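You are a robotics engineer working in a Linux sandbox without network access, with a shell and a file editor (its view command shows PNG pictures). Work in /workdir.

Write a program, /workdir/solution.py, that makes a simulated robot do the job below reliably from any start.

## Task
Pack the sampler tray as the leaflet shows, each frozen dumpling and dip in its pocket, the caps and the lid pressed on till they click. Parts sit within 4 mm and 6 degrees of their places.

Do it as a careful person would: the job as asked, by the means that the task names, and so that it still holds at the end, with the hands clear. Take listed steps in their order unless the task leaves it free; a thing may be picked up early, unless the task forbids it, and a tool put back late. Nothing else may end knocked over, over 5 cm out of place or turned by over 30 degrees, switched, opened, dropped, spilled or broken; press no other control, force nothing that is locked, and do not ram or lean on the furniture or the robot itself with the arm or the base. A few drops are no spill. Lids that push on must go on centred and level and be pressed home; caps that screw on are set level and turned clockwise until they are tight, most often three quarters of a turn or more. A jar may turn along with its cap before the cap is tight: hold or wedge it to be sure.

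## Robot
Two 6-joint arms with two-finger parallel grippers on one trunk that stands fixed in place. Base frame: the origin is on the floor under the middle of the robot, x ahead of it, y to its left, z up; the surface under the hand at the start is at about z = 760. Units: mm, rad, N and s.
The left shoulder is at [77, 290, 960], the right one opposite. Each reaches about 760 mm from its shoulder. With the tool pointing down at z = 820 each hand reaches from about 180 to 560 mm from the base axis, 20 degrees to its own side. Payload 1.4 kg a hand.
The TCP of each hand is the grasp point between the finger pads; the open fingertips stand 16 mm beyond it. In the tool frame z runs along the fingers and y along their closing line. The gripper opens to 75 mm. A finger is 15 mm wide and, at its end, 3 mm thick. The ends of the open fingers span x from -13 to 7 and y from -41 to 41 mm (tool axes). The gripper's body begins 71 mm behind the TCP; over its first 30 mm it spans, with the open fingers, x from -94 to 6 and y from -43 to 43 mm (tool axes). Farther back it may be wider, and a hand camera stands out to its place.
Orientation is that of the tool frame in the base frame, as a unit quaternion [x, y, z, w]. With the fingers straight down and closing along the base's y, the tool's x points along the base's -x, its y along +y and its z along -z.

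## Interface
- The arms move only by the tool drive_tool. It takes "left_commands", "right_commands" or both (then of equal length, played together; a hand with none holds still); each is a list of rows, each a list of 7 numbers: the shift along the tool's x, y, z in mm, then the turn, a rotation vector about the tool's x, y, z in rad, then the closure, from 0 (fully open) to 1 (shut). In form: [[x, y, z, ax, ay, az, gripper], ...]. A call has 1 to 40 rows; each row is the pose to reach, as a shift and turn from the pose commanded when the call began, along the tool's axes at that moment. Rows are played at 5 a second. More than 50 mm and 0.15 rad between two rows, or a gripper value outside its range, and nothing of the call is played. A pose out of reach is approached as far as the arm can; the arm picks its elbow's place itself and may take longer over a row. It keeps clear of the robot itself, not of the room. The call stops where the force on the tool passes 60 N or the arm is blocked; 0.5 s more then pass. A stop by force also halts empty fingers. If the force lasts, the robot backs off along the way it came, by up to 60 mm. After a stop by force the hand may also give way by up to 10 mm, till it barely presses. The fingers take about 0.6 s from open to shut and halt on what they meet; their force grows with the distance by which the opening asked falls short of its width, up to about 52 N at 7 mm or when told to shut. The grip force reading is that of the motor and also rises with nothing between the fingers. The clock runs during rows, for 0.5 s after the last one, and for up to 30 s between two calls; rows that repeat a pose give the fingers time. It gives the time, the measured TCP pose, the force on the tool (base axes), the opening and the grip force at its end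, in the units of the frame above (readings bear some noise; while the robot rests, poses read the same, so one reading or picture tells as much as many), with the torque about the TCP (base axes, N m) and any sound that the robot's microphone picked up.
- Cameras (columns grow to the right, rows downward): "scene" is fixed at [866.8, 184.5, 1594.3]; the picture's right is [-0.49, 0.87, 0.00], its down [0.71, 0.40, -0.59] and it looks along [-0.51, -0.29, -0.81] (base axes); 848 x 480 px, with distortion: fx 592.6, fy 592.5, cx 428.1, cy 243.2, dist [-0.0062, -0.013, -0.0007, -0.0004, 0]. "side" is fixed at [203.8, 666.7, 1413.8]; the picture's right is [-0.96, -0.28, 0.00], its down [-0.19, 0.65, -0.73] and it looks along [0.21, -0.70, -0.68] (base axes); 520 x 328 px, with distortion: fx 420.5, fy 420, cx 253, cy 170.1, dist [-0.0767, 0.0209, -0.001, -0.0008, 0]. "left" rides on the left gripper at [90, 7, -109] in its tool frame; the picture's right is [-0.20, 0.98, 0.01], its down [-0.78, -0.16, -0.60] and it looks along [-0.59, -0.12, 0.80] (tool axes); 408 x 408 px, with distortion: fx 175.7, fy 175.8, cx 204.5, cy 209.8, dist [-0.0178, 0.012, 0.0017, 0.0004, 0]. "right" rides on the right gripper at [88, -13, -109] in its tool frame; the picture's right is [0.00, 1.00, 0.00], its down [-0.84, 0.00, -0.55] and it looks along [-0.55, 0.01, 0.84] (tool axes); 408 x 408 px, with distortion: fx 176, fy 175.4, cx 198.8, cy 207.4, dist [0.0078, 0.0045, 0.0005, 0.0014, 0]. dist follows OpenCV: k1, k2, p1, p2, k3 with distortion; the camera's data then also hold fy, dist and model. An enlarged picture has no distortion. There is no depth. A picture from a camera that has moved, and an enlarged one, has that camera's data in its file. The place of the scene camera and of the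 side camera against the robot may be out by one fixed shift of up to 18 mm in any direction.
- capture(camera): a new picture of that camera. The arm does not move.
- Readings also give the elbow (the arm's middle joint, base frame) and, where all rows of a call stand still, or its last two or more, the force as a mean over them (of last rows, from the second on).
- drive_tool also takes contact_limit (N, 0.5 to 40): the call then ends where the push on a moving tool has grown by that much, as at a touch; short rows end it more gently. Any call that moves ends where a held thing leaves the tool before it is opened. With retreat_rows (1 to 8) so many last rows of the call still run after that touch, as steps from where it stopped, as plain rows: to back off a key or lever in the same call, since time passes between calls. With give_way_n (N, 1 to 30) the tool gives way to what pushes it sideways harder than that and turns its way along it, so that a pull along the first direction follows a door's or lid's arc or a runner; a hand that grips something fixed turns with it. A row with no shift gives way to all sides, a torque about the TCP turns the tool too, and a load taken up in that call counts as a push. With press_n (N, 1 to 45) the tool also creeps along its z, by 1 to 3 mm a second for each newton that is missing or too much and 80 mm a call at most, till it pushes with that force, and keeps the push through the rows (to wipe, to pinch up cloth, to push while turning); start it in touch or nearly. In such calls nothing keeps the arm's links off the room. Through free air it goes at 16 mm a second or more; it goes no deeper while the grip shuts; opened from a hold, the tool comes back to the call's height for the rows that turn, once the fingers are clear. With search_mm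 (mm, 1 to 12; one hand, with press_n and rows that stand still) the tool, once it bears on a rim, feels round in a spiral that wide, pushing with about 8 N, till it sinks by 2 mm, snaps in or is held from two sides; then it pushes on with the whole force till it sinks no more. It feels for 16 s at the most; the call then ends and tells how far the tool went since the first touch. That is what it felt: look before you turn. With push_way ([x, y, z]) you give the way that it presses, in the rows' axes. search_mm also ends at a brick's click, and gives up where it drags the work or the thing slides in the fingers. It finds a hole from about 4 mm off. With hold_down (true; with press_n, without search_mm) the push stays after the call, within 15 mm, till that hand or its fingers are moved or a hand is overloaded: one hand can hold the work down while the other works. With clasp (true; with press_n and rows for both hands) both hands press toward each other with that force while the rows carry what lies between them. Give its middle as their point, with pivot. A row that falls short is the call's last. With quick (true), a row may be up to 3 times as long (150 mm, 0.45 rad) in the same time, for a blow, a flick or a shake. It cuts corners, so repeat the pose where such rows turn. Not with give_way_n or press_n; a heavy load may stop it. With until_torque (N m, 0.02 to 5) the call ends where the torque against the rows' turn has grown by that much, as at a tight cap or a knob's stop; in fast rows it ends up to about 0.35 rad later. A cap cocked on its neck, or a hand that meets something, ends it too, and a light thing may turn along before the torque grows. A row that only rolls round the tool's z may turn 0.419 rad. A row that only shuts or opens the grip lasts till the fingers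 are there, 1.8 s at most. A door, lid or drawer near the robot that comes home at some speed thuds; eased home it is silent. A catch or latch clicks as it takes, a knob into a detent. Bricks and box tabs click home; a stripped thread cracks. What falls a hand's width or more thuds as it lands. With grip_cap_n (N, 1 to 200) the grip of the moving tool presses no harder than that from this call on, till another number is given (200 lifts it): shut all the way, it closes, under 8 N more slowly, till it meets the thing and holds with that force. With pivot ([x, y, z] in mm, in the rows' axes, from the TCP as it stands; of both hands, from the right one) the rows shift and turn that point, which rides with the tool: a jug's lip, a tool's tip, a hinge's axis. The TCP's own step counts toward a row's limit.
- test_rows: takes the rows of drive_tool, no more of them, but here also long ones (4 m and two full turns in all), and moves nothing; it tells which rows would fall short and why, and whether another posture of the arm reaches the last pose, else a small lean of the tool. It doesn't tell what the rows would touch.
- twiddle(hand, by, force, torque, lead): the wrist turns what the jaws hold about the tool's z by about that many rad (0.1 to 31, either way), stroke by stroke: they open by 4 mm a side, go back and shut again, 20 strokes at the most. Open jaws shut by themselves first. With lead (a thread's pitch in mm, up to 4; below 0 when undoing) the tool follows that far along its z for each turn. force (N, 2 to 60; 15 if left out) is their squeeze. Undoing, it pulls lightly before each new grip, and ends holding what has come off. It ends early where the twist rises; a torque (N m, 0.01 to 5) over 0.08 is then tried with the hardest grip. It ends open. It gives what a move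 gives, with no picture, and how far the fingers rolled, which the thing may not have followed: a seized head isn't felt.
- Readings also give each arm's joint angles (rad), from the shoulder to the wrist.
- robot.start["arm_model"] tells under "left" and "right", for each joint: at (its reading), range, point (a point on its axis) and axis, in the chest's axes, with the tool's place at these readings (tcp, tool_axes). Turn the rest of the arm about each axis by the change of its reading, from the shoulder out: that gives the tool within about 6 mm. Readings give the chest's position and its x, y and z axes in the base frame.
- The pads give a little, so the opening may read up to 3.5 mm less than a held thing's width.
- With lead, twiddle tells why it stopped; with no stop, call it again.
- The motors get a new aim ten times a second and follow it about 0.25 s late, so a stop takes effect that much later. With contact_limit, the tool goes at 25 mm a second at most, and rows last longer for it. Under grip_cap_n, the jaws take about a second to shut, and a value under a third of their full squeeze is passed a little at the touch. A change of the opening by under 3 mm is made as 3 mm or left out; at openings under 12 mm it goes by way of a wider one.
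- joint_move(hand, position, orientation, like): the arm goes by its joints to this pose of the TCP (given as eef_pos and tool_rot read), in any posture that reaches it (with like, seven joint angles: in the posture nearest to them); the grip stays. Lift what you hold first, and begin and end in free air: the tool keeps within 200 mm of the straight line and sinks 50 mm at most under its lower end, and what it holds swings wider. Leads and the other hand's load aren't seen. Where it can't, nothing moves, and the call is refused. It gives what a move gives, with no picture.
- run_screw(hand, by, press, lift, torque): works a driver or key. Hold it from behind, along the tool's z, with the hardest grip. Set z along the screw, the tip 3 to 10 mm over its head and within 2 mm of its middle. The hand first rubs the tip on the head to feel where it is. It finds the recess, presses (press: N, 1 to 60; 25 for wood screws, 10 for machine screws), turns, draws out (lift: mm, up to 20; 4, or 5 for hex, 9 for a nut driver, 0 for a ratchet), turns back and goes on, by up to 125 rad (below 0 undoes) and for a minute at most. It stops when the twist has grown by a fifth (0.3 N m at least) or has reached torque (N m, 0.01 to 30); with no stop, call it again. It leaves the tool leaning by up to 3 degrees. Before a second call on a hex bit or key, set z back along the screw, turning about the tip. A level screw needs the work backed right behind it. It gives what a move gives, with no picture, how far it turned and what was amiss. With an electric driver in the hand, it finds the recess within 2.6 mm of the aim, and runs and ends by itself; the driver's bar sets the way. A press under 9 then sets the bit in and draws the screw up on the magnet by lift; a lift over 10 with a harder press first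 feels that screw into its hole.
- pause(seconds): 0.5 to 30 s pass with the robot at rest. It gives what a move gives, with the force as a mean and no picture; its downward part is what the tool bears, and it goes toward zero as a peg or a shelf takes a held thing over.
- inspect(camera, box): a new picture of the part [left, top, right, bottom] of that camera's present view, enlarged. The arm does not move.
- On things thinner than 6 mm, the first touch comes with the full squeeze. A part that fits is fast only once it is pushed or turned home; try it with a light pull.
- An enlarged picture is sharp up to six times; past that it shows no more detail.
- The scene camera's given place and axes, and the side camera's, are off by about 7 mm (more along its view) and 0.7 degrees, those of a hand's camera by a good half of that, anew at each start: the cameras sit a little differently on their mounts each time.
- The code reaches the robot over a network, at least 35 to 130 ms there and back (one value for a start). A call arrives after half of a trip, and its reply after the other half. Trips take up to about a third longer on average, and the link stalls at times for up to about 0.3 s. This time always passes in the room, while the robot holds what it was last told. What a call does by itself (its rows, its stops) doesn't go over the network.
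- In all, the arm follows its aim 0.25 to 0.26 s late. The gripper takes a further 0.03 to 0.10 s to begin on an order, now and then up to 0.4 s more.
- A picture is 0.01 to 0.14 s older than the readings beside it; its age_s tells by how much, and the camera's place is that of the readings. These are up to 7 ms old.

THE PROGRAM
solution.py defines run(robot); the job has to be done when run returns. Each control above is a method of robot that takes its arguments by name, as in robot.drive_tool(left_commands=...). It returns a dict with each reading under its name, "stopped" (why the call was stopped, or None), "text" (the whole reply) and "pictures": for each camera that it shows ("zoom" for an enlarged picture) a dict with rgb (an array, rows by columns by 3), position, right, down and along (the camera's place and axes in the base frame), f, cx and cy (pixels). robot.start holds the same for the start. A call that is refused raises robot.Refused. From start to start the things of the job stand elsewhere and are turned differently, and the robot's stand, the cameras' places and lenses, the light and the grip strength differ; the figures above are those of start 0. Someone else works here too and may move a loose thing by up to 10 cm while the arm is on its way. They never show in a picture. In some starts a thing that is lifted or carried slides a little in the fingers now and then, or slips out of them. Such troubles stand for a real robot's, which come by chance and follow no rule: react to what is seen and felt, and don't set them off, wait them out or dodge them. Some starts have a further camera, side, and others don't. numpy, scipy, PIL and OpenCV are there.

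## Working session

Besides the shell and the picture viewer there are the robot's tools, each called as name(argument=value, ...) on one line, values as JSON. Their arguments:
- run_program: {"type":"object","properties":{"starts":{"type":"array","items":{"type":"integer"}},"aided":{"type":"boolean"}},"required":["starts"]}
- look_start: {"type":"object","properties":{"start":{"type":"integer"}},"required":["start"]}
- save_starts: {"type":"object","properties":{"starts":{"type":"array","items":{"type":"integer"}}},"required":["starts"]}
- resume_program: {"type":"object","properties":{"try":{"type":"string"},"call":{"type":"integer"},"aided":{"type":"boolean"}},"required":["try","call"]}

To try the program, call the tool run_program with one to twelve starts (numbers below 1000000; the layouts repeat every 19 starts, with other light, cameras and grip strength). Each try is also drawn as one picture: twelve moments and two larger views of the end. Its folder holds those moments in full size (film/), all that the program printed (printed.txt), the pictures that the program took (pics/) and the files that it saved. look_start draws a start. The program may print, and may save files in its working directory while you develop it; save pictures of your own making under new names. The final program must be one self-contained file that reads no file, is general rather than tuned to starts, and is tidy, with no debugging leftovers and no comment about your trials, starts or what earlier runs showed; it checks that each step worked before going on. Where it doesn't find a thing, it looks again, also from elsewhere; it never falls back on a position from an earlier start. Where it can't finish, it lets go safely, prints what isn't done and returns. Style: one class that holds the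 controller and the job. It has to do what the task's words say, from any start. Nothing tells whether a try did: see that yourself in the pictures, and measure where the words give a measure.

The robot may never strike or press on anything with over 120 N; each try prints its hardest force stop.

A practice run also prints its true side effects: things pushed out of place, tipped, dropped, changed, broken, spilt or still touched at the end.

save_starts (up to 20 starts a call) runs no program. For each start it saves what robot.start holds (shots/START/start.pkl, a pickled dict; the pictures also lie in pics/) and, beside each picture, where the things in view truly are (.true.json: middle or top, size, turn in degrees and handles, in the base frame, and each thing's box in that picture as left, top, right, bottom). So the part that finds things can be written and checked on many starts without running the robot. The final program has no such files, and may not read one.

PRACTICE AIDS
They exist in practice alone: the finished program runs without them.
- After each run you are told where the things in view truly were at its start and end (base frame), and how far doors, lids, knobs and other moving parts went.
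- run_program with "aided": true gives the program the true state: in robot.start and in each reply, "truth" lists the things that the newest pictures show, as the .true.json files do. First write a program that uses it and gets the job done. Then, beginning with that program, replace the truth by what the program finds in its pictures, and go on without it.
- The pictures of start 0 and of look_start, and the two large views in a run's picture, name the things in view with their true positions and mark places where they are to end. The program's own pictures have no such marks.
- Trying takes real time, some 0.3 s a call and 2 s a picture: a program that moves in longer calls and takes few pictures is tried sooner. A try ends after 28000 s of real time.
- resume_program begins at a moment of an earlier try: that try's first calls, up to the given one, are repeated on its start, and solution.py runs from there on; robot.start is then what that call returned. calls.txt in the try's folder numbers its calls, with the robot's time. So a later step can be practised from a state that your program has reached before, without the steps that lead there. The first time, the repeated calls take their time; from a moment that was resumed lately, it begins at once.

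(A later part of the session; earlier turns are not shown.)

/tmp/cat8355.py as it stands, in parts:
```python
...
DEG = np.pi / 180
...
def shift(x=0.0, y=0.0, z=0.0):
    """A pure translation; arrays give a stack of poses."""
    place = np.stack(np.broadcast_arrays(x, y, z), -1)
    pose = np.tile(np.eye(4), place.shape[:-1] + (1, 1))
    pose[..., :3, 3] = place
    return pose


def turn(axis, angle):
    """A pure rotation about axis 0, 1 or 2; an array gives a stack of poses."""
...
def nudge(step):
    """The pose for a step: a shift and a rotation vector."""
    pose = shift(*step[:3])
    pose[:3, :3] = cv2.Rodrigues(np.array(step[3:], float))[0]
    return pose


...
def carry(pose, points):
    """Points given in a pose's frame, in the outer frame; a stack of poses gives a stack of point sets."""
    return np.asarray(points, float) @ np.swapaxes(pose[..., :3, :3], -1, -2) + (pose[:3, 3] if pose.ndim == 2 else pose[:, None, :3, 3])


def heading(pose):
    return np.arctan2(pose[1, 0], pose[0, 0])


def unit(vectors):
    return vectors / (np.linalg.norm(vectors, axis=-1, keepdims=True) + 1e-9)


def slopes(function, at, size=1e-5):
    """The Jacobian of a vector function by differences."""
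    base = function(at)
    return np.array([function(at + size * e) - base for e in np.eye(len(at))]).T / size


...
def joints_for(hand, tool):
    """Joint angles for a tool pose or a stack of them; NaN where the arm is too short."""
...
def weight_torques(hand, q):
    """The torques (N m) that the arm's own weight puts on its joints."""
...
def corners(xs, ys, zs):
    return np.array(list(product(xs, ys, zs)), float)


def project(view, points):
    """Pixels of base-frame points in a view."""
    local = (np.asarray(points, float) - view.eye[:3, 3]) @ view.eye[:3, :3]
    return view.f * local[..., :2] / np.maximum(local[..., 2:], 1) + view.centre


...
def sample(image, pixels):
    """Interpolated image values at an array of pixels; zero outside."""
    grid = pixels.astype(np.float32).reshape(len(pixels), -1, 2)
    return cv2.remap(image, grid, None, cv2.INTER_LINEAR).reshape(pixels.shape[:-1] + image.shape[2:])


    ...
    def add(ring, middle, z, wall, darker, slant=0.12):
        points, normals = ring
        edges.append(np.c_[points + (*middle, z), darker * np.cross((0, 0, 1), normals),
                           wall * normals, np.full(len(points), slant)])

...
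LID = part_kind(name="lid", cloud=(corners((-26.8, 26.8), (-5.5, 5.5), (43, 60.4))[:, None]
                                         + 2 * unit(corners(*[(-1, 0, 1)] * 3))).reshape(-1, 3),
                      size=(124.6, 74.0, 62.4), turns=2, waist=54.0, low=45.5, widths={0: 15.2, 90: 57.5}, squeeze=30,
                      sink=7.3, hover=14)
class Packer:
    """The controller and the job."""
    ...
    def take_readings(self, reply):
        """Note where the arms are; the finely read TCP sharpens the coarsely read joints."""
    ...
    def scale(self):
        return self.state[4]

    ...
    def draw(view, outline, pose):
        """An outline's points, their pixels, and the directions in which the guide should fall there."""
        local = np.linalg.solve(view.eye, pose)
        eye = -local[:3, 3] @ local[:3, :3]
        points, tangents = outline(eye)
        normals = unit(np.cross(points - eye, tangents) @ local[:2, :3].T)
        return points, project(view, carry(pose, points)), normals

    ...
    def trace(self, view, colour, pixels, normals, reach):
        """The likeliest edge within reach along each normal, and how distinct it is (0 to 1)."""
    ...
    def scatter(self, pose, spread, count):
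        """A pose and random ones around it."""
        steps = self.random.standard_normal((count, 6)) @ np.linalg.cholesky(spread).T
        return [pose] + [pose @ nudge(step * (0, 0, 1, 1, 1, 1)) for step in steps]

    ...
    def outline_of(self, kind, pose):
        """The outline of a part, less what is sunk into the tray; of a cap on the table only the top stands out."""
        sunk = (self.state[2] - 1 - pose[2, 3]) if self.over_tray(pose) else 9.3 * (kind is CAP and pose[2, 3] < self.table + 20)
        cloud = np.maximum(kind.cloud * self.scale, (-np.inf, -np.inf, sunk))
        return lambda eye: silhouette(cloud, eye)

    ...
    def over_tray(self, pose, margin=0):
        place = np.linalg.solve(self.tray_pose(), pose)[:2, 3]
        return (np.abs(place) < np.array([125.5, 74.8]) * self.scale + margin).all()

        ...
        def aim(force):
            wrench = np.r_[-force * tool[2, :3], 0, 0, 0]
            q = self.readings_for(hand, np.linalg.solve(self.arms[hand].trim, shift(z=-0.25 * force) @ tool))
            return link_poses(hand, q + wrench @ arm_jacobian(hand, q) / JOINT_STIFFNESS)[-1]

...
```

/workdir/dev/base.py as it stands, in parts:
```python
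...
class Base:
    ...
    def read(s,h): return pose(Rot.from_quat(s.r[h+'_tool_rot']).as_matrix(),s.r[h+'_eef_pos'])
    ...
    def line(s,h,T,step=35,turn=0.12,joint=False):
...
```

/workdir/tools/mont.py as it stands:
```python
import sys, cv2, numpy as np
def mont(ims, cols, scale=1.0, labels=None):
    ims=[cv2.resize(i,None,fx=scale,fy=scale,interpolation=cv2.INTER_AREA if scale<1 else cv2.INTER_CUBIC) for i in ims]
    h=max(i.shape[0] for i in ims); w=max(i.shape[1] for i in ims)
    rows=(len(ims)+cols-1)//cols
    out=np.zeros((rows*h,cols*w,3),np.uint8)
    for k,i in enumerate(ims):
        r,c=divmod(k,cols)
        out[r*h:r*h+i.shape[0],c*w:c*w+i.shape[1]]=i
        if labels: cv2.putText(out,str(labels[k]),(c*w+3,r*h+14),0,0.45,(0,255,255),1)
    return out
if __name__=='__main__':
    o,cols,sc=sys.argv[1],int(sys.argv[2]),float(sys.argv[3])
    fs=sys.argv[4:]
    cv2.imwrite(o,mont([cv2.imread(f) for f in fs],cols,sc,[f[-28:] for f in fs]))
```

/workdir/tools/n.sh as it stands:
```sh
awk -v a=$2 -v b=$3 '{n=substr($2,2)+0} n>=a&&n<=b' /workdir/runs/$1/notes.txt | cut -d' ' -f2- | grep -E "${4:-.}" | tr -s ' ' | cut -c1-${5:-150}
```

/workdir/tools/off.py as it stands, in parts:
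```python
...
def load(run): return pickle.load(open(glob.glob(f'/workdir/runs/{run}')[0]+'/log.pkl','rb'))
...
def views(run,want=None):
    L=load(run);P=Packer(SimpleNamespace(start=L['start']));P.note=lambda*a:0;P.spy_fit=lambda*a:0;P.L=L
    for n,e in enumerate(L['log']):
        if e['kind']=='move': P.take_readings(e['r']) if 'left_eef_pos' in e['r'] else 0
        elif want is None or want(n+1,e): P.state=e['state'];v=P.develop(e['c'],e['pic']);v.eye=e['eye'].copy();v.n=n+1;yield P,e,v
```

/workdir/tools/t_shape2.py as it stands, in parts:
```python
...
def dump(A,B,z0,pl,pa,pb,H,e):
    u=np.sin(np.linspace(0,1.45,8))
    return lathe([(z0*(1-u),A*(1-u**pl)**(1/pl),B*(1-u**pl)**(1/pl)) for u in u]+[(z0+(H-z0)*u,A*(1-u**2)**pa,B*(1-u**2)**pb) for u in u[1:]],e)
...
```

```bash
cd /workdir/tools && grep -h -A0 "gripped" ../runs/01[679]_start*/notes.txt | awk '$5>50 || $5<17 {printf "%s/%.1f ", $4,$5}'; echo; cat > t_lid3.py <<'E'
from off import *
D=[]
for d in sorted(glob.glob('/workdir/runs/01[679]_start*')):
    run=os.path.basename(d)
    if 'STEP 13' not in open(d+'/notes.txt').read(): continue
    k=0
    for P,e,v in views(run,lambda n,e:any(f['kind']=='lid' and f['who']!='gather' for f in e.get('fits',[]))):
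        f=[f for f in e['fits'] if f['kind']=='lid'][0];T=[t for t in e['truth'] or [] if 'tilt' in t]
        for t in T+[]:
            if 'black' in t['name']: tt=t;ttr=run
        L=[t for t in T if 'sampler lid' in t['name']]
        if k==0: tt=[t for t in P.L['start']['truth'] if 'black' in t['name']][0];sz=[t for t in P.L['start']['truth'] if 'sampler lid' in t['name']][0]['size'];print(run,P.scale.round(3),tt['size'],sz)
        k+=1
        if not L or L[0]['tilt']>1 or f['support']<.7 or k>12: continue
        t=L[0];tp=np.r_[np.array(t['centre'][:2])-tt['centre'][:2]+P.state[:2],P.state[2]-6+t['centre'][2]-tt['centre'][2]]
        _,px,n=P.draw(v,P.outline_of(LID,f['pose']),f['pose']);ed,w=P.trace(v,'teal',px,n,4)
        ok=(w>.5)&(sample(v.clear,px[:,None]+[[-3],[3]]*n[:,None]).min(1)>.99)
        D.append(dict(run=run,who=f['who'],eye=v.eye,f=v.f,centre=v.centre,pose=f['pose'],true=tp,ed=ed[ok],scale=P.scale,over=P.over_tray(f['pose'])))
pickle.dump(D,open('/tmp/lid3.pkl','wb'));print(len(D))
E
timeout 550 python t_lid3.py
```

```text
/0.0 /0.0 /0.0 /0.0 /0.0 /0.0 /0.0 /0.0 /0.0 /0.0 /0.0 /0.0 /0.0 /0.0 15.0/15.2 /0.0 /0.0 /0.0 /0.0 /0.0 /0.0 /0.0 /0.0 /0.0 /0.0 /0.0 /0.0 /0.0 /0.0 /0.0 /0.0 /0.0 59.2/58.4 /0.0 /0.0 /0.0 /0.0 /0.0 /0.0 /0.0 /0.0 /0.0 /0.0 /0.0 /0.0 /0.0 /0.0 /0.0 /0.0 /0.0 /0.0 /0.0 /0.0 /0.0 /0.0 0.0/54.6 /0.0 /0.0 /0.0 /0.0 /0.0 /0.0 /0.0 /0.0 /0.0 /0.0 /0.0 /0.0 /0.0 /0.0 /0.0 /0.0 /0.0 /0.0 /0.0 /0.0 /0.0 /0.0 /0.0 /0.0 /0.0 /0.0 /0.0 /0.0 /0.0 /0.0 /0.0 /0.0 /0.0 14.2/14.5 /0.0 /0.0 /0.0 /0.0 /0.0 /0.0 /0.0 /0.0 /0.0 /0.0 /0.0 /0.0 /0.0 /0.0 /0.0 /0.0 /0.0 /0.0 14.2/14.6 /0.0 /0.0 /0.0 /0.0 /0.0 /0.0 /0.0 /0.0 /0.0 /0.0 /0.0 /0.0 /0.0 /0.0 /0.0 /0.0 /0.0 14.7/14.8 /0.0 56.6/56.1 /0.0 /0.0 /0.0 /0.0 /0.0 /0.0 /0.0 /0.0 /0.0 /0.0 /0.0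 /0.0 /0.0 /0.0 15.3/15.3 /0.0 /0.0 /0.0 /0.0 /0.0 /0.0 /0.0 /0.0 /0.0 /0.0 /0.0 /0.0 /0.0 /0.0 /0.0 /0.0 /0.0 14.3/14.5 /0.0 /0.0 /0.0 /0.0 /0.0 /0.0 /0.0 /0.0 /0.0 /0.0 /0.0 /0.0 /0.0 /0.0 /0.0 /0.0 /0.0 /0.0 /0.0 /0.0 14.5/14.7 /0.0 14.5/14.7 /0.0 /0.0 /0.0 /0.0 /0.0 /0.0 /0.0 /0.0 /0.0 /0.0 /0.0 /0.0 /0.0 /0.0 /0.0 /0.0 15.1/15.2 /0.0 /0.0 /0.0 /0.0 /0.0 /0.0 /0.0 /0.0 /0.0 /0.0 /0.0 /0.0 /0.0 /0.0 59.2/58.3 /0.0 15.6/15.4 /0.0 /0.0 /0.0 /0.0 /0.0 /0.0 /0.0 /0.0 /0.0 /0.0 /0.0 /0.0 /0.0 /0.0 /0.0 /0.0 /0.0 /0.0 55.6/55.0 /0.0 55.6/55.0 /0.0 14.4/14.5 /0.0 14.4/14.5 /0.0 /0.0 /0.0 /0.0 /0.0 /0.0 /0.0 /0.0 /0.0 /0.0 /0.0 /0.0 /0.0 /0.0 /0.0 /0.0 /0.0 /0.0 /0.0 /0.0 /0.0 /0.0 /0.0 /0.0 /0.0 /0.0 /0.0 /0.0 /0.0 /0.0 /0.0 /0.0 /0.0 /0.0 15.0/15.1 /0.0 /0.0 /0.0 /0.0 /0.0 /0.0 /0.0 /0.0 /0.0 /0.0 /0.0 /0.0 /0.0 /0.0 /0.0 /0.0 /0.0 /0.0 /0.0 /0.0 /0.0 /0.0 /0.0 /0.0 /0.0 /0.0 /0.0 /0.0 /0.0 /0.0 /0.0 /0.0 /0.0 /0.0 /0.0 /0.0 /0.0 14.5/14.6 /0.0 /0.0 /0.0 /0.0 /0.0 /0.0 /0.0 /0.0 /0.0 /0.0 /0.0 /0.0 /0.0 /0.0 /0.0 /0.0 14.0/14.4 /0.0 /0.0 /0.0 /0.0 /0.0 /0.0 /0.0 /0.0 /0.0 /0.0 /0.0 /0.0 /0.0 /0.0 /0.0 /0.0 /0.0 /0.0 /0.0 /0.0 /0.0 /0.0 /0.0 /0.0 /0.0 /0.0 /0.0 14.8/14.8 /0.0 /0.0 /0.0 /0.0 /0.0 /0.0 /0.0 /0.0 /0.0 /0.0 /0.0 /0.0 /0.0 /0.0 /0.0 /0.0 56.4/54.9 /0.0 14.8/14.5 /0.0 /0.0 /0.0 /0.0 /0.0 /0.0 /0.0 /0.0 /0.0 /0.0 /0.0 /0.0 /0.0 /0.0 /0.0 /0.0 /0.0 /0.0 /0.0 /0.0 14.2/14.5 /0.0 /0.0 /0.0 /0.0 /0.0 /0.0 /0.0 /0.0 /0.0 /0.0 /0.0 /0.0 /0.0 /0.0 14.6/14.6 /0.0 /0.0 /0.0 /0.0 /0.0 /0.0 /0.0 /0.0 /0.0 /0.0 /0.0 /0.0 /0.0 /0.0 /0.0 /0.0 /0.0 /0.0 /0.0 /0.0 /0.0 55.4/54.9 /0.0 55.2/54.9 /0.0 55.4/54.8 /0.0 55.7/54.8 /0.0 /0.0 /0.0 /0.0 /0.0 /0.0 /0.0 /0.0 /0.0 /0.0 /0.0 /0.0 /0.0 /0.0 /0.0 /0.0 14.3/14.4 /0.0 /0.0 /0.0 /0.0 /0.0 /0.0 /0.0 /0.0 /0.0 /0.0 /0.0 /0.0 /0.0 /0.0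 /0.0 /0.0 /0.0 /0.0 /0.0 /0.0 /0.0 /0.0 /0.0 /0.0 /0.0 /0.0 /0.0 /0.0 14.7/14.8 /0.0 56.6/56.0 /0.0 56.6/56.1 /0.0 56.6/56.0 /0.0 56.6/56.0 /0.0 /0.0 /0.0 /0.0 /0.0 /0.0 /0.0 /0.0 /0.0 /0.0 /0.0 /0.0 /0.0 /0.0 /0.0 /0.0 /0.0 15.5/15.5 Traceback (most recent call last):
  File "/workdir/tools/t_lid3.py", line 7, in <module>
    for P,e,v in views(run,lambda n,e:any(f['kind']=='lid' and f['who']!='gather' for f in e.get('fits',[]))):
                 ~~~~~^^^^^^^^^^^^^^^^^^^^^^^^^^^^^^^^^^^^^^^^^^^^^^^^^^^^^^^^^^^^^^^^^^^^^^^^^^^^^^^^^^^^^^^
  File "/workdir/tools/off.py", line 49, in views
    elif want is None or want(n+1,e): P.state=e['state'];v=P.develop(e['c'],e['pic']);v.eye=e['eye'].copy();v.n=n+1;yield P,e,v
                                                           ~~~~~~~~~^^^^^^^^^^^^^^^^^
  File "/tmp/cat8440.py", line 503, in develop
    view.hand, view.q, view.way, view.eye = camera, arm.q, arm.way, self.lens(camera).eye
                                                                    ~~~~~~~~~^^^^^^^^
  File "/tmp/cat8440.py", line 483, in lens
    lens.eye = self.true_tool(camera) @ self.true_mount(camera, self.state)
               ~~~~~~~~~~~~~~^^^^^^^^
  File "/tmp/cat8440.py", line 413, in true_tool
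    return arm.trim @ self.tool_at(hand, arm.q, arm.way, self.state)
                      ~~~~~~~~~~~~^^^^^^^^^^^^^^^^^^^^^^^^^^^^^^^^^^
  File "/tmp/cat8440.py", line 408, in tool_at
    return footing(hand, errors[24:], q, 1) @ link_poses(hand, q)[-1]
           ~~~~~~~^^^^^^^^^^^^^^^^^^^^^^^^^
  File "/tmp/cat8440.py", line 157, in footing
    outward = errors[0] * np.cos(q[..., 0]) - side * errors[1] * np.sin(q[..., 0])
                                                     ~~~~~~^^^
IndexError: index 1 is out of bounds for axis 0 with size 1
```

```bash
cd /workdir/tools && sed -i 's/01\[679\]/01[79]/' t_lid3.py && timeout 550 python t_lid3.py; cat > t_lid4.py <<'E'
from off import *
from scipy.optimize import least_squares
D=pickle.load(open('/tmp/lid3.pkl','rb'))
def cloud(p): return (corners((-p[0]+p[4],p[0]-p[4]),(-p[1]+p[4],p[1]-p[4]),(p[2]+p[4],p[3]-p[4]))[:,None]+p[4]*unit(corners(*[(-1,0,1)]*3))).reshape(-1,3)
def dist(d,p,s):
    v=SimpleNamespace(eye=d['eye'],f=d['f'],centre=d['centre']);pose=shift(*(d['true']-(0,0,31.2*d['scale'])+s[:3]))@turn(2,heading(d['pose'])+s[3]*DEG)
    h=cv2.convexHull(np.float32(project(v,carry(pose,cloud(p)*d['scale']))),returnPoints=False).ravel();H=project(v,carry(pose,cloud(p)*d['scale']))[h]
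    t=unit(np.roll(H,-1,0)-H);n=np.c_[t[:,1],-t[:,0]];n*=np.sign(((H-H.mean(0))*n).sum(1))[:,None]
    return ((d['ed'][:,None]-H)*n).sum(2).max(1)
def res(d,p,s): return np.r_[np.clip(dist(d,p,s),-99,99),s[:3]/((.7,.7,.7) if d['over'] else (3,3,1.5)),s[3]/3]
p=np.array([28.8,7.5,41,62.4,2.]);S=np.zeros((len(D),4))
for it in range(8):
    A=np.eye(5)*.1;b=np.zeros(5);E=[]
    for i,d in enumerate(D):
        S[i]=least_squares(lambda s:res(d,p,s),S[i],loss='soft_l1',max_nfev=15).x
        r=res(d,p,S[i]);w=1/np.sqrt(1+r*r);J=slopes(lambda x:res(d,x[:5],x[5:]),np.r_[p,S[i]],1e-3);H=J.T*w@J;g=J.T*w@r;K=H[:5,5:]@np.linalg.inv(H[5:,5:]);A+=H[:5,:5]-K@H[5:,:5];b+=g[:5]-K@g[5:];E.append(np.abs(r[:-4]).mean())
    o=np.array([d['over'] for d in D]);print(p,np.mean(E).round(3),S[o].mean(0),S[o].std(0),S[~o].mean(0),S[~o].std(0));p=p-np.linalg.solve(A,b)
E
timeout 500 python t_lid4.py
```

```text
017_start13 0.968 [244.0, 145.0, 11.0] [241.0, 143.0, 60.0]
017_start2 1.003 [253.0, 151.0, 12.0] [250.0, 148.0, 63.0]
017_start20 1.013 [256.0, 153.0, 12.0] [253.0, 150.0, 63.0]
017_start24 0.955 [241.0, 144.0, 11.0] [238.0, 141.0, 60.0]
017_start3 0.993 [250.0, 149.0, 12.0] [248.0, 147.0, 62.0]
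017_start6 0.962 [242.0, 144.0, 11.0] [239.0, 142.0, 60.0]
017_start8 0.947 [239.0, 142.0, 11.0] [236.0, 140.0, 59.0]
019_start16 0.972 [245.0, 146.0, 11.0] [242.0, 144.0, 61.0]
019_start24 0.956 [241.0, 144.0, 11.0] [238.0, 141.0, 60.0]
019_start37 0.954 [240.0, 143.0, 11.0] [238.0, 141.0, 60.0]
019_start4 0.961 [242.0, 144.0, 11.0] [239.0, 142.0, 60.0]
019_start43 0.954 [241.0, 144.0, 11.0] [238.0, 141.0, 60.0]
019_start46 0.947 [239.0, 142.0, 11.0] [236.0, 140.0, 59.0]
019_start53 0.973 [245.0, 146.0, 11.0] [242.0, 144.0, 61.0]
019_start9 1.021 [257.0, 153.0, 12.0] [254.0, 151.0, 64.0]
127
[28.8  7.5 41.  62.4  2. ] 0.44 [ 0.14 -1.27  1.32 -0.23] [0.66 0.76 0.62 0.71] [-1.12 -0.56  2.29 -0.02] [1.57 2.16 1.03 0.81]
[29.05  7.67 40.66 63.37  2.49] 0.289 [ 0.07 -0.24 -0.02 -0.17] [0.51 0.73 0.42 0.81] [ 0.   -0.41  0.46  0.03] [1.29 1.48 0.86 0.76]
[29.08  7.69 40.5  63.45  2.59] 0.279 [ 0.05 -0.11 -0.12 -0.16] [0.5  0.74 0.42 0.8 ] [ 0.16 -0.39  0.29  0.04] [1.27 1.45 0.86 0.78]
[29.08  7.69 40.47 63.47  2.62] 0.278 [ 0.05 -0.09 -0.13 -0.15] [0.5  0.74 0.42 0.8 ] [ 0.18 -0.38  0.26  0.05] [1.27 1.45 0.86 0.78]
[29.08  7.7  40.46 63.48  2.62] 0.278 [ 0.05 -0.09 -0.14 -0.15] [0.5  0.74 0.42 0.8 ] [ 0.18 -0.38  0.26  0.05] [1.27 1.45 0.86 0.78]
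[29.08  7.7  40.46 63.48  2.62] 0.278 [ 0.05 -0.09 -0.14 -0.15] [0.5  0.74 0.42 0.8 ] [ 0.18 -0.38  0.26  0.05] [1.27 1.45 0.86 0.78]
[29.08  7.7  40.46 63.48  2.62] 0.278 [ 0.05 -0.09 -0.14 -0.15] [0.5  0.74 0.42 0.8 ] [ 0.18 -0.38  0.26  0.05] [1.27 1.45 0.86 0.78]
[29.08  7.7  40.46 63.48  2.62] 0.278 [ 0.05 -0.09 -0.14 -0.15] [0.5  0.74 0.42 0.8 ] [ 0.18 -0.38  0.26  0.05] [1.27 1.45 0.86 0.78]
```

```bash
cd /workdir/tools && cat jq.py && python jq.py 019_start53 712 750
```

```text
from off import *
L=load(sys.argv[1]);P=Packer(SimpleNamespace(start=L['start']));lo,hi=map(int,sys.argv[2:4])
for n,e in enumerate(L['log'][:hi]):
    if e['kind']!='move': P.state=e['state'];continue
    h='left' if 'left_commands' in e['kw'] else 'right';a=P.arms[h];q0=a.q;a.aim=a.aim@nudge(e['kw'][h+'_commands'][-1][:6]);P.take_readings(e['r'])
    if e['r']['stopped'] or 'out of reach' in e['r']['text']: a.aim=link_poses(h,a.q)[-1]
    if n+1>=lo: print(n+1,h[0],len(e['kw'][h+'_commands']),'q',(a.q/DEG).round(1),'dq',((a.q-q0)/DEG).round(1),'lag',((joints_for(h,a.aim)-a.q)/DEG).round(1),P.true_tool(h)[:3,3].round(1))
print('foot',P.state[ARM_STATE[h]][24:]*(1,1,1,57,57))
713 r 13 q [19.7 58.7 43.4 54.6 91.9  4.6] dq [ 32.1  11.4 -19.5  -1.1  21.3  60.8] lag [ 0.2 -1.8 -0.2 -0.8  0.6  0.4] [ 581.4 -120.7  864.9]
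715 r 4 q [19.8 59.  49.5 47.5 92.2  4.8] dq [ 0.1  0.2  6.1 -7.1  0.3  0.2] lag [ 0.3  0.7 -0.4 -0.6  0.6  0.3] [ 584.1 -119.3  836.6]
717 r 2 q [19.7 58.9 49.7 47.  91.5  4.5] dq [-0.1 -0.1  0.2 -0.5 -0.7 -0.3] lag [ 0.2  0.  -0.6 -0.4 -0.3 -0.4] [ 585.  -117.6  836.5]
718 r 2 q [19.7 58.9 49.7 47.  92.   4.4] dq [ 0.   0.   0.   0.   0.5 -0.1] lag [ 0.  -0.1 -0.4 -0.6  0.2 -0.4] [ 585.3 -118.7  836.3]
719 r 2 q [19.7 58.9 50.3 46.1 91.8  4.4] dq [ 0.   0.   0.6 -0.9 -0.2  0. ] lag [ 0.  -0.1 -1.   0.1 -0.4 -0. ] [ 586.1 -118.   834. ]
720 r 2 q [19.8 58.9 50.4 46.3 91.8  4.4] dq [ 0.  -0.   0.1  0.2  0.  -0. ] lag [ 0.  -1.3 -0.6  0.6 -0.6 -0. ] [ 585.  -118.4  833.4]
721 r 2 q [19.8 58.6 50.9 46.3 91.6  4.4] dq [ 0.  -0.3  0.5  0.  -0.2 -0. ] lag [ 0.  -1.3 -0.9  0.2 -0.5 -0. ] [ 583.1 -118.5  832.7]
722 r 2 q [19.8 58.6 50.9 46.1 91.6  4.4] dq [-0.  -0.1  0.  -0.2  0.   0. ] lag [ 0.1 -1.6 -0.5 -0.4 -0.1 -0. ] [ 583.9 -118.3  833.4]
723 r 2 q [19.7 57.9 51.4 45.4 91.6  4.4] dq [-0.  -0.6  0.5 -0.7 -0.  -0. ] lag [ 0.1 -1.2 -0.9  0.1 -0.  -0. ] [ 585.6 -117.6  836.9]
724 r 5 q [19.7 59.5 50.1 45.6 92.2  4.4] dq [-0.   1.5 -1.3  0.2  0.6 -0. ] lag [ 0.1  1.2  0.  -1.   0.1 -0. ] [ 588.1 -118.3  830.7]
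725 r 4 q [19.9 59.3 50.6 45.1 92.3  4.3] dq [ 0.2 -0.1  0.5 -0.5  0.1 -0.1] lag [ 0.1  1.6  0.4 -0.8 -1.   0.1] [ 588.  -118.   829.3]
726 r 4 q [19.9 59.2 50.9 44.8 92.3  4.4] dq [-0.  -0.1  0.3 -0.3  0.   0.1] lag [ 0.   1.8  0.6 -1.2 -1.   0.4] [ 588.  -118.   828.7]
727 r 2 q [19.7 59.2 49.7 47.5 92.1  4.4] dq [-0.2 -0.  -1.2  2.7 -0.2  0. ] lag [-0.   1.  -2.   0.9 -0.7  0.4] [ 582.7 -119.6  832.8]
729 r 2 q [19.8 59.3 49.7 46.7 91.9  4.3] dq [ 0.1  0.1  0.  -0.8 -0.2 -0.1] lag [-0.  -1.4 -0.5 -0.2 -0.5  0.1] [ 585.3 -118.2  832.6]
730 r 2 q [19.7 59.2 49.7 46.7 91.9  4.5] dq [-0.  -0.1  0.   0.  -0.   0.2] lag [ 0.1 -1.5 -0.5  0.1  0.1  0.2] [ 585.3 -118.1  833. ]
731 r 2 q [19.7 59.1 49.7 46.7 91.8  4.2] dq [-0.  -0.1 -0.   0.  -0.1 -0.3] lag [ 0.1 -1.5 -0.5  0.1  0.1 -0.1] [ 585.5 -118.   834. ]
732 r 2 q [19.7 59.1 49.7 46.7 92.   4.4] dq [ 0.1 -0.  -0.   0.   0.2  0.2] lag [-0.  -1.6 -0.5  0.1  0.5  0.3] [ 585.7 -118.2  834.2]
733 r 2 q [19.8 59.1 49.7 46.7 91.9  4.4] dq [ 0.   0.   0.   0.  -0.1 -0. ] lag [ 0.  -1.7 -0.5  0.1  0.1  0. ] [ 585.5 -118.   834.2]
734 r 2 q [19.7 59.1 49.7 46.9 91.9  4.3] dq [-0.1  0.  -0.   0.2 -0.  -0.1] lag [ 0.1 -1.8 -0.5 -0.1  0.6  0.1] [ 585.1 -118.3  834.1]
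735 r 2 q [19.7 58.9 49.5 47.1 91.9  4.5] dq [-0.  -0.1 -0.2  0.2 -0.   0.2] lag [ 0.1 -1.8 -0.4 -0.6  0.   0.1] [ 585.3 -118.   836.1]
736 r 5 q [19.7 59.6 50.  45.8 92.1  4.5] dq [ 0.   0.7  0.5 -1.3  0.2 -0. ] lag [-0.2  1.4  0.2 -0.9 -0.9 -0. ] [ 587.  -117.8  829.4]
737 r 4 q [19.7 59.6 50.  45.8 92.1  4.5] dq [-0.  0. -0. -0.  0. -0.] lag [-0.2  1.6  0.5 -1.3 -0.8 -0. ] [ 587.1 -117.8  829.3]
738 r 5 q [19.7 59.6 50.2 45.4 92.3  4.5] dq [ 0.   0.   0.2 -0.4  0.2  0. ] lag [-0.2  1.7  0.8 -1.4 -1.  -0. ] [ 587.9 -118.2  828.6]
739 r 2 q [19.7 59.4 49.  48.2 92.   4.3] dq [-0.  -0.2 -1.2  2.7 -0.3 -0.2] lag [-0.2  1.2 -2.   0.7 -0.7 -0.2] [ 582.7 -119.5  833.9]
741 r 2 q [19.8 59.5 48.6 47.5 92.6  4.4] dq [ 0.1  0.1 -0.4 -0.6  0.6  0.1] lag [-0.1 -1.4 -0.2 -0.6  0.2 -0.1] [ 587.  -119.3  836.3]
742 r 2 q [19.8 59.5 49.  47.8 92.3  4.4] dq [ 0.   0.1  0.4  0.3 -0.3 -0. ] lag [ 0.  -0.2 -1.   0.4 -0.5 -0. ] [ 584.2 -119.8  833.6]
743 r 2 q [19.9 59.4 49.  47.4 92.4  4.4] dq [ 0.1 -0.1 -0.  -0.4  0.1 -0. ] lag [-0.1 -1.4 -0.6 -0.5 -0.7 -0. ] [ 585.8 -119.1  834.6]
744 r 2 q [19.9 59.4 49.  47.4 92.4  4.4] dq [-0. -0. -0.  0.  0. -0.] lag [ 0.1 -1.5 -0.6 -0.6 -0.1 -0. ] [ 585.8 -119.2  834.6]
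745 r 2 q [19.8 59.3 48.7 47.2 92.4  4.4] dq [-0.1 -0.1 -0.3 -0.2  0.   0. ] lag [ 0.1 -1.4 -0.3 -0.5 -0.1 -0. ] [ 588.1 -118.4  837.4]
746 r 2 q [19.8 59.5 48.6 48.1 92.4  4.4] dq [-0.   0.2 -0.1  0.9 -0.   0. ] lag [ 0.1  0.8 -0.5 -0.1 -0.1 -0. ] [ 584.8 -119.6  835.6]
747 r 2 q [19.9 59.6 48.5 47.5 92.1  4.4] dq [ 0.1  0.1 -0.1 -0.6 -0.3  0. ] lag [-0.  -0.3 -0.5 -0.3 -0.3 -0. ] [ 587.  -117.8  836.1]
748 r 5 q [19.8 60.  49.4 46.5 92.2  4.4] dq [-0.1  0.4  0.9 -1.   0.1 -0. ] lag [-0.2  1.2  0.8 -1.5 -1.   0. ] [ 586.5 -118.4  828.7]
749 r 4 q [19.7 60.  49.4 46.5 92.2  4.4] dq [-0.  0.  0. -0. -0. -0.] lag [-0.3  1.3  1.1 -1.9 -1.   0. ] [ 586.5 -118.4  828.6]
750 r 4 q [19.8 60.1 49.4 46.3 92.2  4.3] dq [ 0.   0.1  0.  -0.2 -0.  -0.1] lag [-0.4  1.4  1.5 -2.3 -1.   0.1] [ 586.9 -118.3  828.1]
foot [ 8.16 -2.09 -0.18  0.13 -0.99]
```

```bash
cd /workdir/tools && python jq.py 019_start43 738 790 | cut -c1-170 | tr -s ' '; sh n.sh 019_start43 0 740 'TEXT|REGAIN|SETB|STEP|MOVE' 170
```

```text
738 r 15 q [37.3 48.8 71.3 18. 82.4 -6.1] dq [ 26.6 50.3 -29.2 -53.1 -3.1 11.9] lag [ 0.4 -1.9 0.5 -1.6 -0.4 -0.7] [513.2 74.2 867.7]
740 r 4 q [37.4 52.5 71.6 14.2 81.8 -6.5] dq [ 0.1 3.7 0.4 -3.8 -0.6 -0.4] lag [ 0.5 -1.5 1.8 -1.7 -0.1 -0.5] [514.9 78.8 836.9]
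742 r 2 q [37.3 52.5 71.3 15.1 81.9 -6.3] dq [-0.1 -0. -0.4 0.9 0.1 0.2] lag [ 0.2 -2.3 0.4 0.7 0. 0.6] [514.2 77.8 837.5]
743 r 2 q [37.2 52.5 71.2 15.2 81.9 -6. ] dq [-0.1 -0. -0.1 0.1 -0. 0.3] lag [ 0.2 -2.4 0.1 0. 0.1 0.5] [514.4 77.8 837.8]
744 r 2 q [37.1 52.5 71.2 15.2 81.9 -6. ] dq [-0. -0. 0. 0. 0. 0.] lag [ 0.1 -2.4 0. 0.1 -0.6 -0.1] [514.4 77.7 837.9]
745 r 2 q [37.1 52.5 71.2 15.2 81.8 -6.1] dq [-0. -0. -0. -0. -0.1 -0.1] lag [ 0.1 -2.5 0.1 0.1 -0.6 0. ] [514.7 77.4 838. ]
746 r 2 q [37.1 52.5 71.2 15.2 81.8 -6. ] dq [ 0. -0. -0. 0. -0. 0.1] lag [ 0.1 -2.5 0. 0.1 -0.8 0.6] [514.7 77.5 838. ]
747 r 2 q [37.1 52.6 71.1 15.4 81.7 -6. ] dq [-0. 0.1 -0.2 0.2 -0.1 0. ] lag [ 0.1 -2.5 0.2 -0.1 -0.8 0.7] [514.4 77.5 837.8]
748 r 2 q [37.1 52.5 71.1 15.3 81.7 -6. ] dq [ 0. -0.1 0.1 -0.1 -0. -0. ] lag [ 0.1 -2.4 -0. 0.2 -0.9 0.7] [514.4 77.6 838.1]
749 r 5 q [37.5 52.4 73.4 11.2 82.8 -6.6] dq [ 0.4 -0.1 2.3 -4.1 1.1 -0.6] lag [ 0.4 -0.6 2.1 -2. 0.3 -0.4] [517.6 78.4 833.4]
750 r 4 q [37.5 52.4 74.2 9.7 82.7 -6.3] dq [ 0. -0. 0.8 -1.5 -0.1 0.3] lag [ 0.6 -0.3 1.5 -0.9 -0.5 0.3] [518.2 79.5 832.3]
751 r 5 q [37.5 52.4 74.2 9.6 82.6 -6.4] dq [ 0. 0. -0. -0.1 -0.1 -0.1] lag [ 0.6 -0.1 1.6 -1.3 -0.6 -0.5] [518.2 79.7 832.3]
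752 r 2 q [37.5 52.3 73.2 13.1 82.5 -6.8] dq [-0. -0.1 -1. 3.5 -0.1 -0.4] lag [ 0.6 -3.1 -0.1 0.2 -0.5 0.4] [513. 75.5 831.1]
754 r 2 q [37.3 52.3 73.1 13.2 82.4 -6.7] dq [-0.2 0. -0.1 0.1 -0.1 0.1] lag [ 0.3 -3. 0.2 -1. -0.8 0.6] [513.3 75.5 831.5]
755 r 2 q [37.2 52.3 73.1 13.2 82.4 -6.4] dq [-0. -0. -0. -0. -0. 0.3] lag [ 0.1 -3.1 0.1 -1. -1. 0.4] [513.4 75.8 831.9]
756 r 2 q [37.3 52.3 73.1 13.1 82.3 -6.6] dq [ 0. -0. 0. -0. -0.1 -0.2] lag [ 0. -3.1 0.1 -1. -1.1 -0.5] [513.2 76. 832. ]
757 r 2 q [37.2 52.3 73. 13.2 82.2 -6.6] dq [-0. 0.1 -0.1 0.1 -0.1 0. ] lag [ 0.1 -3.1 0.2 -1.2 -1.2 -0.1] [513.2 76.2 832. ]
758 r 2 q [37.3 52.4 72.8 13.6 82.2 -6.6] dq [ 0. 0. -0.2 0.4 0. -0. ] lag [ 0. -3.2 0.3 -0.4 -1.3 -0. ] [512.9 76. 832.1]
759 r 2 q [37.3 52.3 72.9 13.4 82.1 -6.6] dq [-0. -0.1 0. -0.2 -0.1 0. ] lag [ 0.1 -3. 0. -1.1 -1.3 -0. ] [513. 76.5 832.6]
760 r 2 q [37.2 52.3 72.8 13.4 82.1 -6.6] dq [-0. 0. -0. 0. -0. 0.] lag [ 0.1 -3. 0.1 -1.2 -1.3 -0. ] [513. 76.5 832.6]
761 r 2 q [37.4 52.1 73.7 12.5 82.4 -6.8] dq [ 0.1 -0.2 0.9 -0.9 0.3 -0.2] lag [ 0.5 -3.3 1.3 -1.6 0.5 -0.5] [512.7 75.8 831.6]
763 r 2 q [37.3 52.1 73.6 12.5 82.3 -6.6] dq [-0.1 0. -0.1 -0. -0.1 0.2] lag [ 0.1 -3.1 0.2 -1. -0.7 0.4] [512.9 76.1 831.9]
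764 r 2 q [37.2 52.2 73.5 12.7 82.1 -6.6] dq [-0.1 0. -0.1 0.2 -0.2 -0. ] lag [ 0.2 -3.2 0.3 -0.2 -0.7 -0.1] [513.2 75.7 831.9]
765 r 2 q [37.2 52.2 73. 12.8 82.1 -6.4] dq [ 0. 0. -0.5 0.1 -0. 0.2] lag [ 0.1 -3.1 0.6 -1.1 -1. 0.4] [514.9 77.2 834.8]
766 r 2 q [37.1 52.1 72.8 13.3 81.9 -6.6] dq [-0.1 -0.1 -0.1 0.5 -0.2 -0.2] lag [ 0.1 -2.9 0.3 0.9 -0.9 0.1] [514. 76.7 835. ]
767 r 2 q [37.1 52.2 72.7 13.5 81.9 -6.5] dq [-0. 0.1 -0.1 0.2 -0. 0.1] lag [ 0.1 -2.9 0.3 0.9 -1.1 0.4] [513.9 76.6 834.8]
768 r 2 q [37.1 52.2 72.7 13.5 81.9 -6.5] dq [ 0. -0. -0. -0. -0. 0.] lag [ 0.1 -2.8 0.1 1. -1.2 0.5] [513.9 76.7 834.9]
769 r 2 q [37. 52.2 72.8 13.4 81.7 -6.5] dq [-0.1 -0. 0.1 -0.1 -0.2 0. ] lag [ 0.2 -2.8 0. 1.2 -1.2 0.5] [514.2 76.1 834.8]
770 r 4 q [37.4 52.1 74.8 9.3 82.5 -6.7] dq [ 0.4 -0.1 2. -4.1 0.8 -0.2] lag [ 0.4 -0.7 1.8 -1.5 0.3 -0.5] [517.6 78.2 832.1]
771 r 4 q [37.5 52.1 75.2 8.4 82.1 -6.8] dq [ 0.1 0. 0.4 -0.9 -0.4 -0.1] lag [ 0.6 -0.5 1.6 -1. -0.6 -0.5] [517.6 79.9 831.8]
772 r 4 q [37.5 52.1 75.3 8.1 82.3 -6.7] dq [ 0. 0. 0.1 -0.3 0.2 0.1] lag [ 0.6 -0.2 1.6 -1.1 0.5 0.4] [518. 80. 831.6]
773 r 2 q [37.4 52.1 73.4 12.8 82.1 -7. ] dq [-0.1 -0.1 -1.9 4.7 -0.2 -0.3] lag [ 0.6 -3.6 0.9 -0.7 -0.6 0.2] [513.1 76.3 832.7]
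775 r 2 q [37.1 52.2 73.3 13.1 82.2 -6.9] dq [-0.3 0.1 -0.2 0.3 0.1 0.1] lag [ 0.4 -3.1 0.4 0.6 -0.2 0.5] [513.4 75.2 832.5]
776 r 2 q [37. 52.2 72.8 13.6 81.8 -6.4] dq [-0.1 0. -0.4 0.5 -0.4 0.5] lag [ 0.2 -3.1 0.6 -0.6 -0.7 0.3] [513.8 75.5 834.1]
777 r 2 q [36.9 52.2 72.8 13.7 81.6 -6.4] dq [-0.1 0. -0. 0.1 -0.2 -0. ] lag [ 0.2 -2.9 0.2 -0.2 -0.9 -0.1] [513.8 75.2 834.1]
778 r 2 q [36.9 52.1 72.6 13.9 81.4 -6.1] dq [-0.1 -0.1 -0.2 0.3 -0.2 0.3] lag [ 0.1 -2.9 0.4 -0.4 -1.1 0.2] [513.8 75.3 835.2]
779 r 2 q [36.8 52.2 72.6 13.8 81.1 -6.2] dq [-0.1 0.1 -0. -0.1 -0.3 -0.1] lag [ 0.2 -2.8 0.2 -0.9 -1.1 -0. ] [514. 75.6 835.2]
780 r 2 q [36.7 52.1 72.6 13.8 80.7 -6. ] dq [-0.1 -0.1 0. 0. -0.4 0.2] lag [ 0.2 -2.7 0.2 -0.1 -1. 0.3] [514.1 75.3 835.6]
781 r 2 q [37. 52.2 72.6 14. 81.7 -6.3] dq [ 0.4 0.1 -0. 0.2 1. -0.3] lag [ 0.6 -2.8 0.2 -0.3 0.5 -0.7] [514.4 74.3 834.6]
782 r 2 q [37.5 51.4 75.5 10.8 82.4 -6.7] dq [ 0.5 -0.8 2.9 -3.2 0.7 -0.4] lag [ 0.4 -3.1 0.7 -1.1 0.4 -0.7] [511.2 75.2 831.4]
784 r 2 q [37.4 51.4 75.4 10.5 82.4 -6.9] dq [-0.1 0. -0.1 -0.3 0. -0.2] lag [ 0.2 -3.1 0.3 -1.1 -0.1 -0.8] [512.6 75.7 832.6]
785 r 2 q [37.3 51.4 75.4 10.5 82.2 -7.1] dq [-0.1 -0. -0. 0. -0.2 -0.2] lag [ 0.1 -3. 0.2 -1.1 -0.7 -0.6] [512.7 75.7 832.7]
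786 r 2 q [37.3 51.4 75.4 10.5 82.2 -6.9] dq [-0. 0. 0. 0. 0. 0.2] lag [ 0.1 -3.1 0.2 -0.2 -0.9 0.4] [512.6 75.7 832.6]
787 r 2 q [37.2 51.5 75.3 10.5 82.2 -6.9] dq [-0.1 0.1 -0.1 0. -0. 0. ] lag [ 0.1 -3.1 0.3 -1.2 -0.9 -0.1] [512.8 75.8 832.4]
788 r 2 q [37.2 51.5 75.4 10.5 82.1 -6.9] dq [-0.1 -0. 0.1 -0. -0.1 -0. ] lag [ 0.1 -3.1 0.1 -0.2 -0.9 -0.1] [512.8 75.3 832.1]
789 r 2 q [37. 51.4 75.4 10.1 81.7 -6.5] dq [-0.2 -0.1 0. -0.4 -0.4 0.4] lag [ 0.2 -3. 0.2 -0.9 -0.7 0.1] [513.9 75.9 833.7]
790 r 2 q [37.1 51.4 75.2 11.1 81.7 -6.6] dq [ 0.1 0. -0.2 1. 0. -0.1] lag [ 0. -3. 0.4 -0. -1.1 -0.1] [512.1 74.6 832.4]
foot [-14.76 1.09 6.18 -0.07 -0.55]
#132 STEP 0 white dumpling
#132 MOVE left [339. 274. 760.] yaw -0 lean 0 pitch 24 cost 1.3 to slot
#158 STEP 1 white dumpling
#158 MOVE left [257. 418. 761.] yaw -0 lean 3 pitch 6 cost 2.2 to slot
#183 STEP 2 white dumpling
#183 MOVE left [226. 362. 761.] yaw -0 lean -6 pitch -0 cost 1.9 to slot
#209 STEP 3 green dumpling
#209 MOVE left [314. 330. 763.] yaw -0 lean -3 pitch 12 cost 2.1 to slot
#230 STEP 4 green dumpling
#230 MOVE left [296. 233. 762.] yaw 0 lean -3 pitch 6 cost 1.2 to slot
#251 STEP 5 green dumpling
#251 MOVE left [409. 283. 763.] yaw -0 lean 0 pitch 24 cost 0.7 to slot
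#280 STEP 6 purple dumpling
#280 MOVE left [374. 357. 763.] yaw 0 lean -3 pitch 6 cost 1.3 to slot
#302 STEP 7 purple dumpling
#302 MOVE left [318. 442. 763.] yaw -0 lean 0 pitch 18 cost 4.4 to slot
#322 STEP 8 purple dumpling
#322 MOVE left [264. 293. 762.] yaw -0 lean 3 pitch 6 cost 2.9 to slot
#349 SETBACK
#349 STEP 8 purple dumpling
#349 MOVE left [477. 67. 764.] yaw -0 lean 6 pitch 6 cost 2.6 to slot
#383 SETBACK
#383 STEP 8 purple dumpling
#383 MOVE left [477. 65. 765.] yaw -0 lean 9 pitch 6 cost 3.9 to slot
#403 STEP 9 yellow pot
#403 MOVE left [333. 126. 758.] yaw -0 lean 0 pitch 36 cost 3.6 to slot
#425 STEP 10 red pot
#425 MOVE left [393. -50. 759.] yaw -0 lean 0 pitch 30 cost 2.5 to slot
#449 STEP 11 white cap
#449 MOVE left [283. 118. 756.] yaw -0 lean 0 pitch 36 cost 1.7 to slot
#473 SETBACK
#474 STEP 11 white cap
#474 MOVE left [280. 110. 757.] yaw -0 lean 0 pitch 36 cost 1.7 to slot
#505 SETBACK
#506 STEP 11 white cap
#506 MOVE left [280. 110. 756.] yaw -0 lean 0 pitch 36 cost 3.0 to slot
#541 SETBACK
#542 STEP 11 white cap
#555 MOVE left [281. 111. 757.] yaw -0 lean 0 pitch 36 cost 4.7 to slot
#586 STEP 11 white cap
#604 TEXT stopped in row 3 (left hand): the arm was blocked (hand on something outside); the commanded pose is now the measured one ['heard: snap', 'stopped in row 3 (lef
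#606 STEP 12 white cap
#606 MOVE right [ 416. -132. 758.] yaw -0 lean 0 pitch 36 cost 1.5 to slot
#610 REGAIN [ -6.82 0.89 -21.7 -2.25 5.06 0.32]
#659 STEP 12 white cap
#674 TEXT None ['heard: snap'] ['heard', 'stops so far']
#677 STEP 13 teal lid
#689 MOVE right [ 654. -209. 760.] yaw 90 lean 0 pitch 48 cost 3.8 to slot
```

```bash
cd /workdir/tools && cat > t_lag.py <<'E'
from off import *
import re
D=[]
for d in sorted(glob.glob('/workdir/runs/01[789]_start*')):
    run=os.path.basename(d);L=load(run);P=Packer(SimpleNamespace(start=L['start']));N=open(d+'/notes.txt').read().split('\n');kind={};bad=set();sett=set();step=None
    for l in N:
        m=re.match(r'\d+ #(\d+) +(\w+) ?(\S*) ?(\S*) ?(\S*)',l)
        if not m: continue
        n=int(m[1])
        if m[2] in('lower','press','creep','eased'): bad|={n,n+1}
        if m[2]=='press': bad|={n-1,n+2}
        if m[2]=='gripped': bad|={n}
        if m[2]=='settle': sett|=set(range(n-int(m[3])+1,n+1))
        if m[2]=='STEP': kind[n]=m[5]
    lost=set();k=None
    for n,e in enumerate(L['log']):
        k=kind.get(n,k)
        if e['kind']!='move' or 'left_eef_pos' not in e['r']: continue
        h='left' if 'left_commands' in e['kw'] else 'right';a=P.arms[h];q0=a.q;rows=e['kw'][h+'_commands'];A=np.array([joints_for(h,a.aim)]+[joints_for(h,a.aim@nudge(r[:6])) for r in rows]);a.aim=a.aim@nudge(rows[-1][:6]);P.take_readings(e['r'])
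        if e['r']['stopped'] or 'out of reach' in e['r']['text']: lost.add(h)
        if h in lost: continue
        D.append(dict(run=run,n=n+1,h=h,q0=q0,q=a.q,A=A,bad=n+1 in bad,sett=n+1 in sett,load=k if rows[-1][6]==1 and a.gap>5 else None,tau=weight_torques(h,a.q),t=e['r']['time_s']))
pickle.dump(D,open('/tmp/lag.pkl','wb'));print(len(D))
E
timeout 550 python t_lag.py; cat > t_lag2.py <<'E'
from off import *
import matplotlib;matplotlib.use('Agg');import matplotlib.pyplot as plt
D=[d for d in pickle.load(open('/tmp/lag.pkl','rb')) if not d['bad'] and np.isfinite(d['A']).all()]
f,ax=plt.subplots(3,6,figsize=(20,11))
lag=np.array([d['A'][-1]-d['q'] for d in D])/DEG;dq=np.array([d['q']-d['q0'] for d in D])/DEG;tau=np.array([d['tau'] for d in D]);S=np.array([d['sett'] for d in D]);lid=np.array([d['load']=='lid' for d in D])
for j in range(6):
    for r,m in enumerate((~S,S)):
        m=m&(np.abs(dq[:,j])>.2);ax[r,j].scatter(tau[m,j],lag[m,j],s=3,c=np.where(lid[m],'k',np.where(dq[m,j]>0,'r','b')));ax[r,j].set_ylim(-2.5,2.5);ax[r,j].grid()
    ax[2,j].scatter((lag+dq)[S,j],dq[S,j],s=3,c=np.abs(tau[S,j]),cmap='jet');ax[2,j].set_xlim(-3,3);ax[2,j].set_ylim(-2,2);ax[2,j].grid()
plt.tight_layout();plt.savefig('/workdir/view/a.png',dpi=80)
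E
python t_lag2.py
```

```text
13492Traceback (most recent call last):
  File "/workdir/tools/t_lag2.py", line 2, in <module>
    import matplotlib;matplotlib.use('Agg');import matplotlib.pyplot as plt
    ^^^^^^^^^^^^^^^^^
ModuleNotFoundError: No module named 'matplotlib'
```

```bash
cd /workdir/tools && cat >> off.py <<'E'
def scat(x,y,c,xl=None,yl=None,size=300,title=''):
    im=np.full((size,size,3),255,np.uint8);x=np.asarray(x,float);y=np.asarray(y,float);xl=xl or(x.min()-1e-3,x.max()+1e-3);yl=yl or(y.min()-1e-3,y.max()+1e-3)
    X=lambda v:np.int32((v-xl[0])/(xl[1]-xl[0])*size);Y=lambda v:np.int32((yl[1]-v)/(yl[1]-yl[0])*size)
    for lim,ax in((xl,0),(yl,1)):
        s=10**np.floor(np.log10((lim[1]-lim[0])/2.5));s*=1 if (lim[1]-lim[0])/s<10 else 2 if (lim[1]-lim[0])/s<16 else 5
        for v in np.arange(np.ceil(lim[0]/s),lim[1]/s)*s:
            a,b=((X(v),0),(X(v),size)) if ax==0 else ((0,Y(v)),(size,Y(v)));cv2.line(im,a,b,(215,)*3 if abs(v)>1e-9 else (120,)*3);cv2.putText(im,'%g'%round(v,4),(X(v)+1,size-3) if ax==0 else (1,Y(v)-2),0,.33,(0,0,0))
    for a,b,k in zip(X(x),Y(y),np.broadcast_to(c,(len(x),3))): cv2.circle(im,(int(a),int(b)),1 if len(x)>400 else 2,[int(v) for v in k],-1)
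    cv2.putText(im,title,(30,12),0,.45,(0,120,0));return cv2.rectangle(im,(0,0),(size-1,size-1),(0,0,0))
def sheet(ims,cols,name='a'):
    ims=list(ims)+[ims[0]*0]*(-len(ims)%cols);cv2.imwrite(f'/workdir/view/{name}.png',np.vstack([np.hstack(ims[i:i+cols]) for i in range(0,len(ims),cols)]))
E
cat > t_lag2.py <<'E'
from off import *
D=[d for d in pickle.load(open('/tmp/lag.pkl','rb')) if not d['bad'] and np.isfinite(d['A']).all()]
lag=np.array([d['A'][-1]-d['q'] for d in D])/DEG;dq=np.array([d['q']-d['q0'] for d in D])/DEG;tau=np.array([d['tau'] for d in D]);S=np.array([d['sett'] for d in D]);lid=np.array([d['load']=='lid' for d in D])
I=[]
for r in range(3):
  for j in range(6):
    if r<2:
        m=(S if r else ~S)&(np.abs(dq[:,j])>.2);I.append(scat(tau[m,j],lag[m,j],np.where(lid[m,None],(0,0,0),np.where(dq[m,j,None]>0,(0,0,255),(255,0,0))),None,(-2.5,2.5),290,'j%d lag vs tau'%(j+1)))
    else: I.append(scat((lag+dq)[S,j],dq[S,j],(0,0,0),(-3,3),(-2,2),290,'dq vs cmd'))
sheet(I,6)
E
python t_lag2.py
```

```text
(no output)
```

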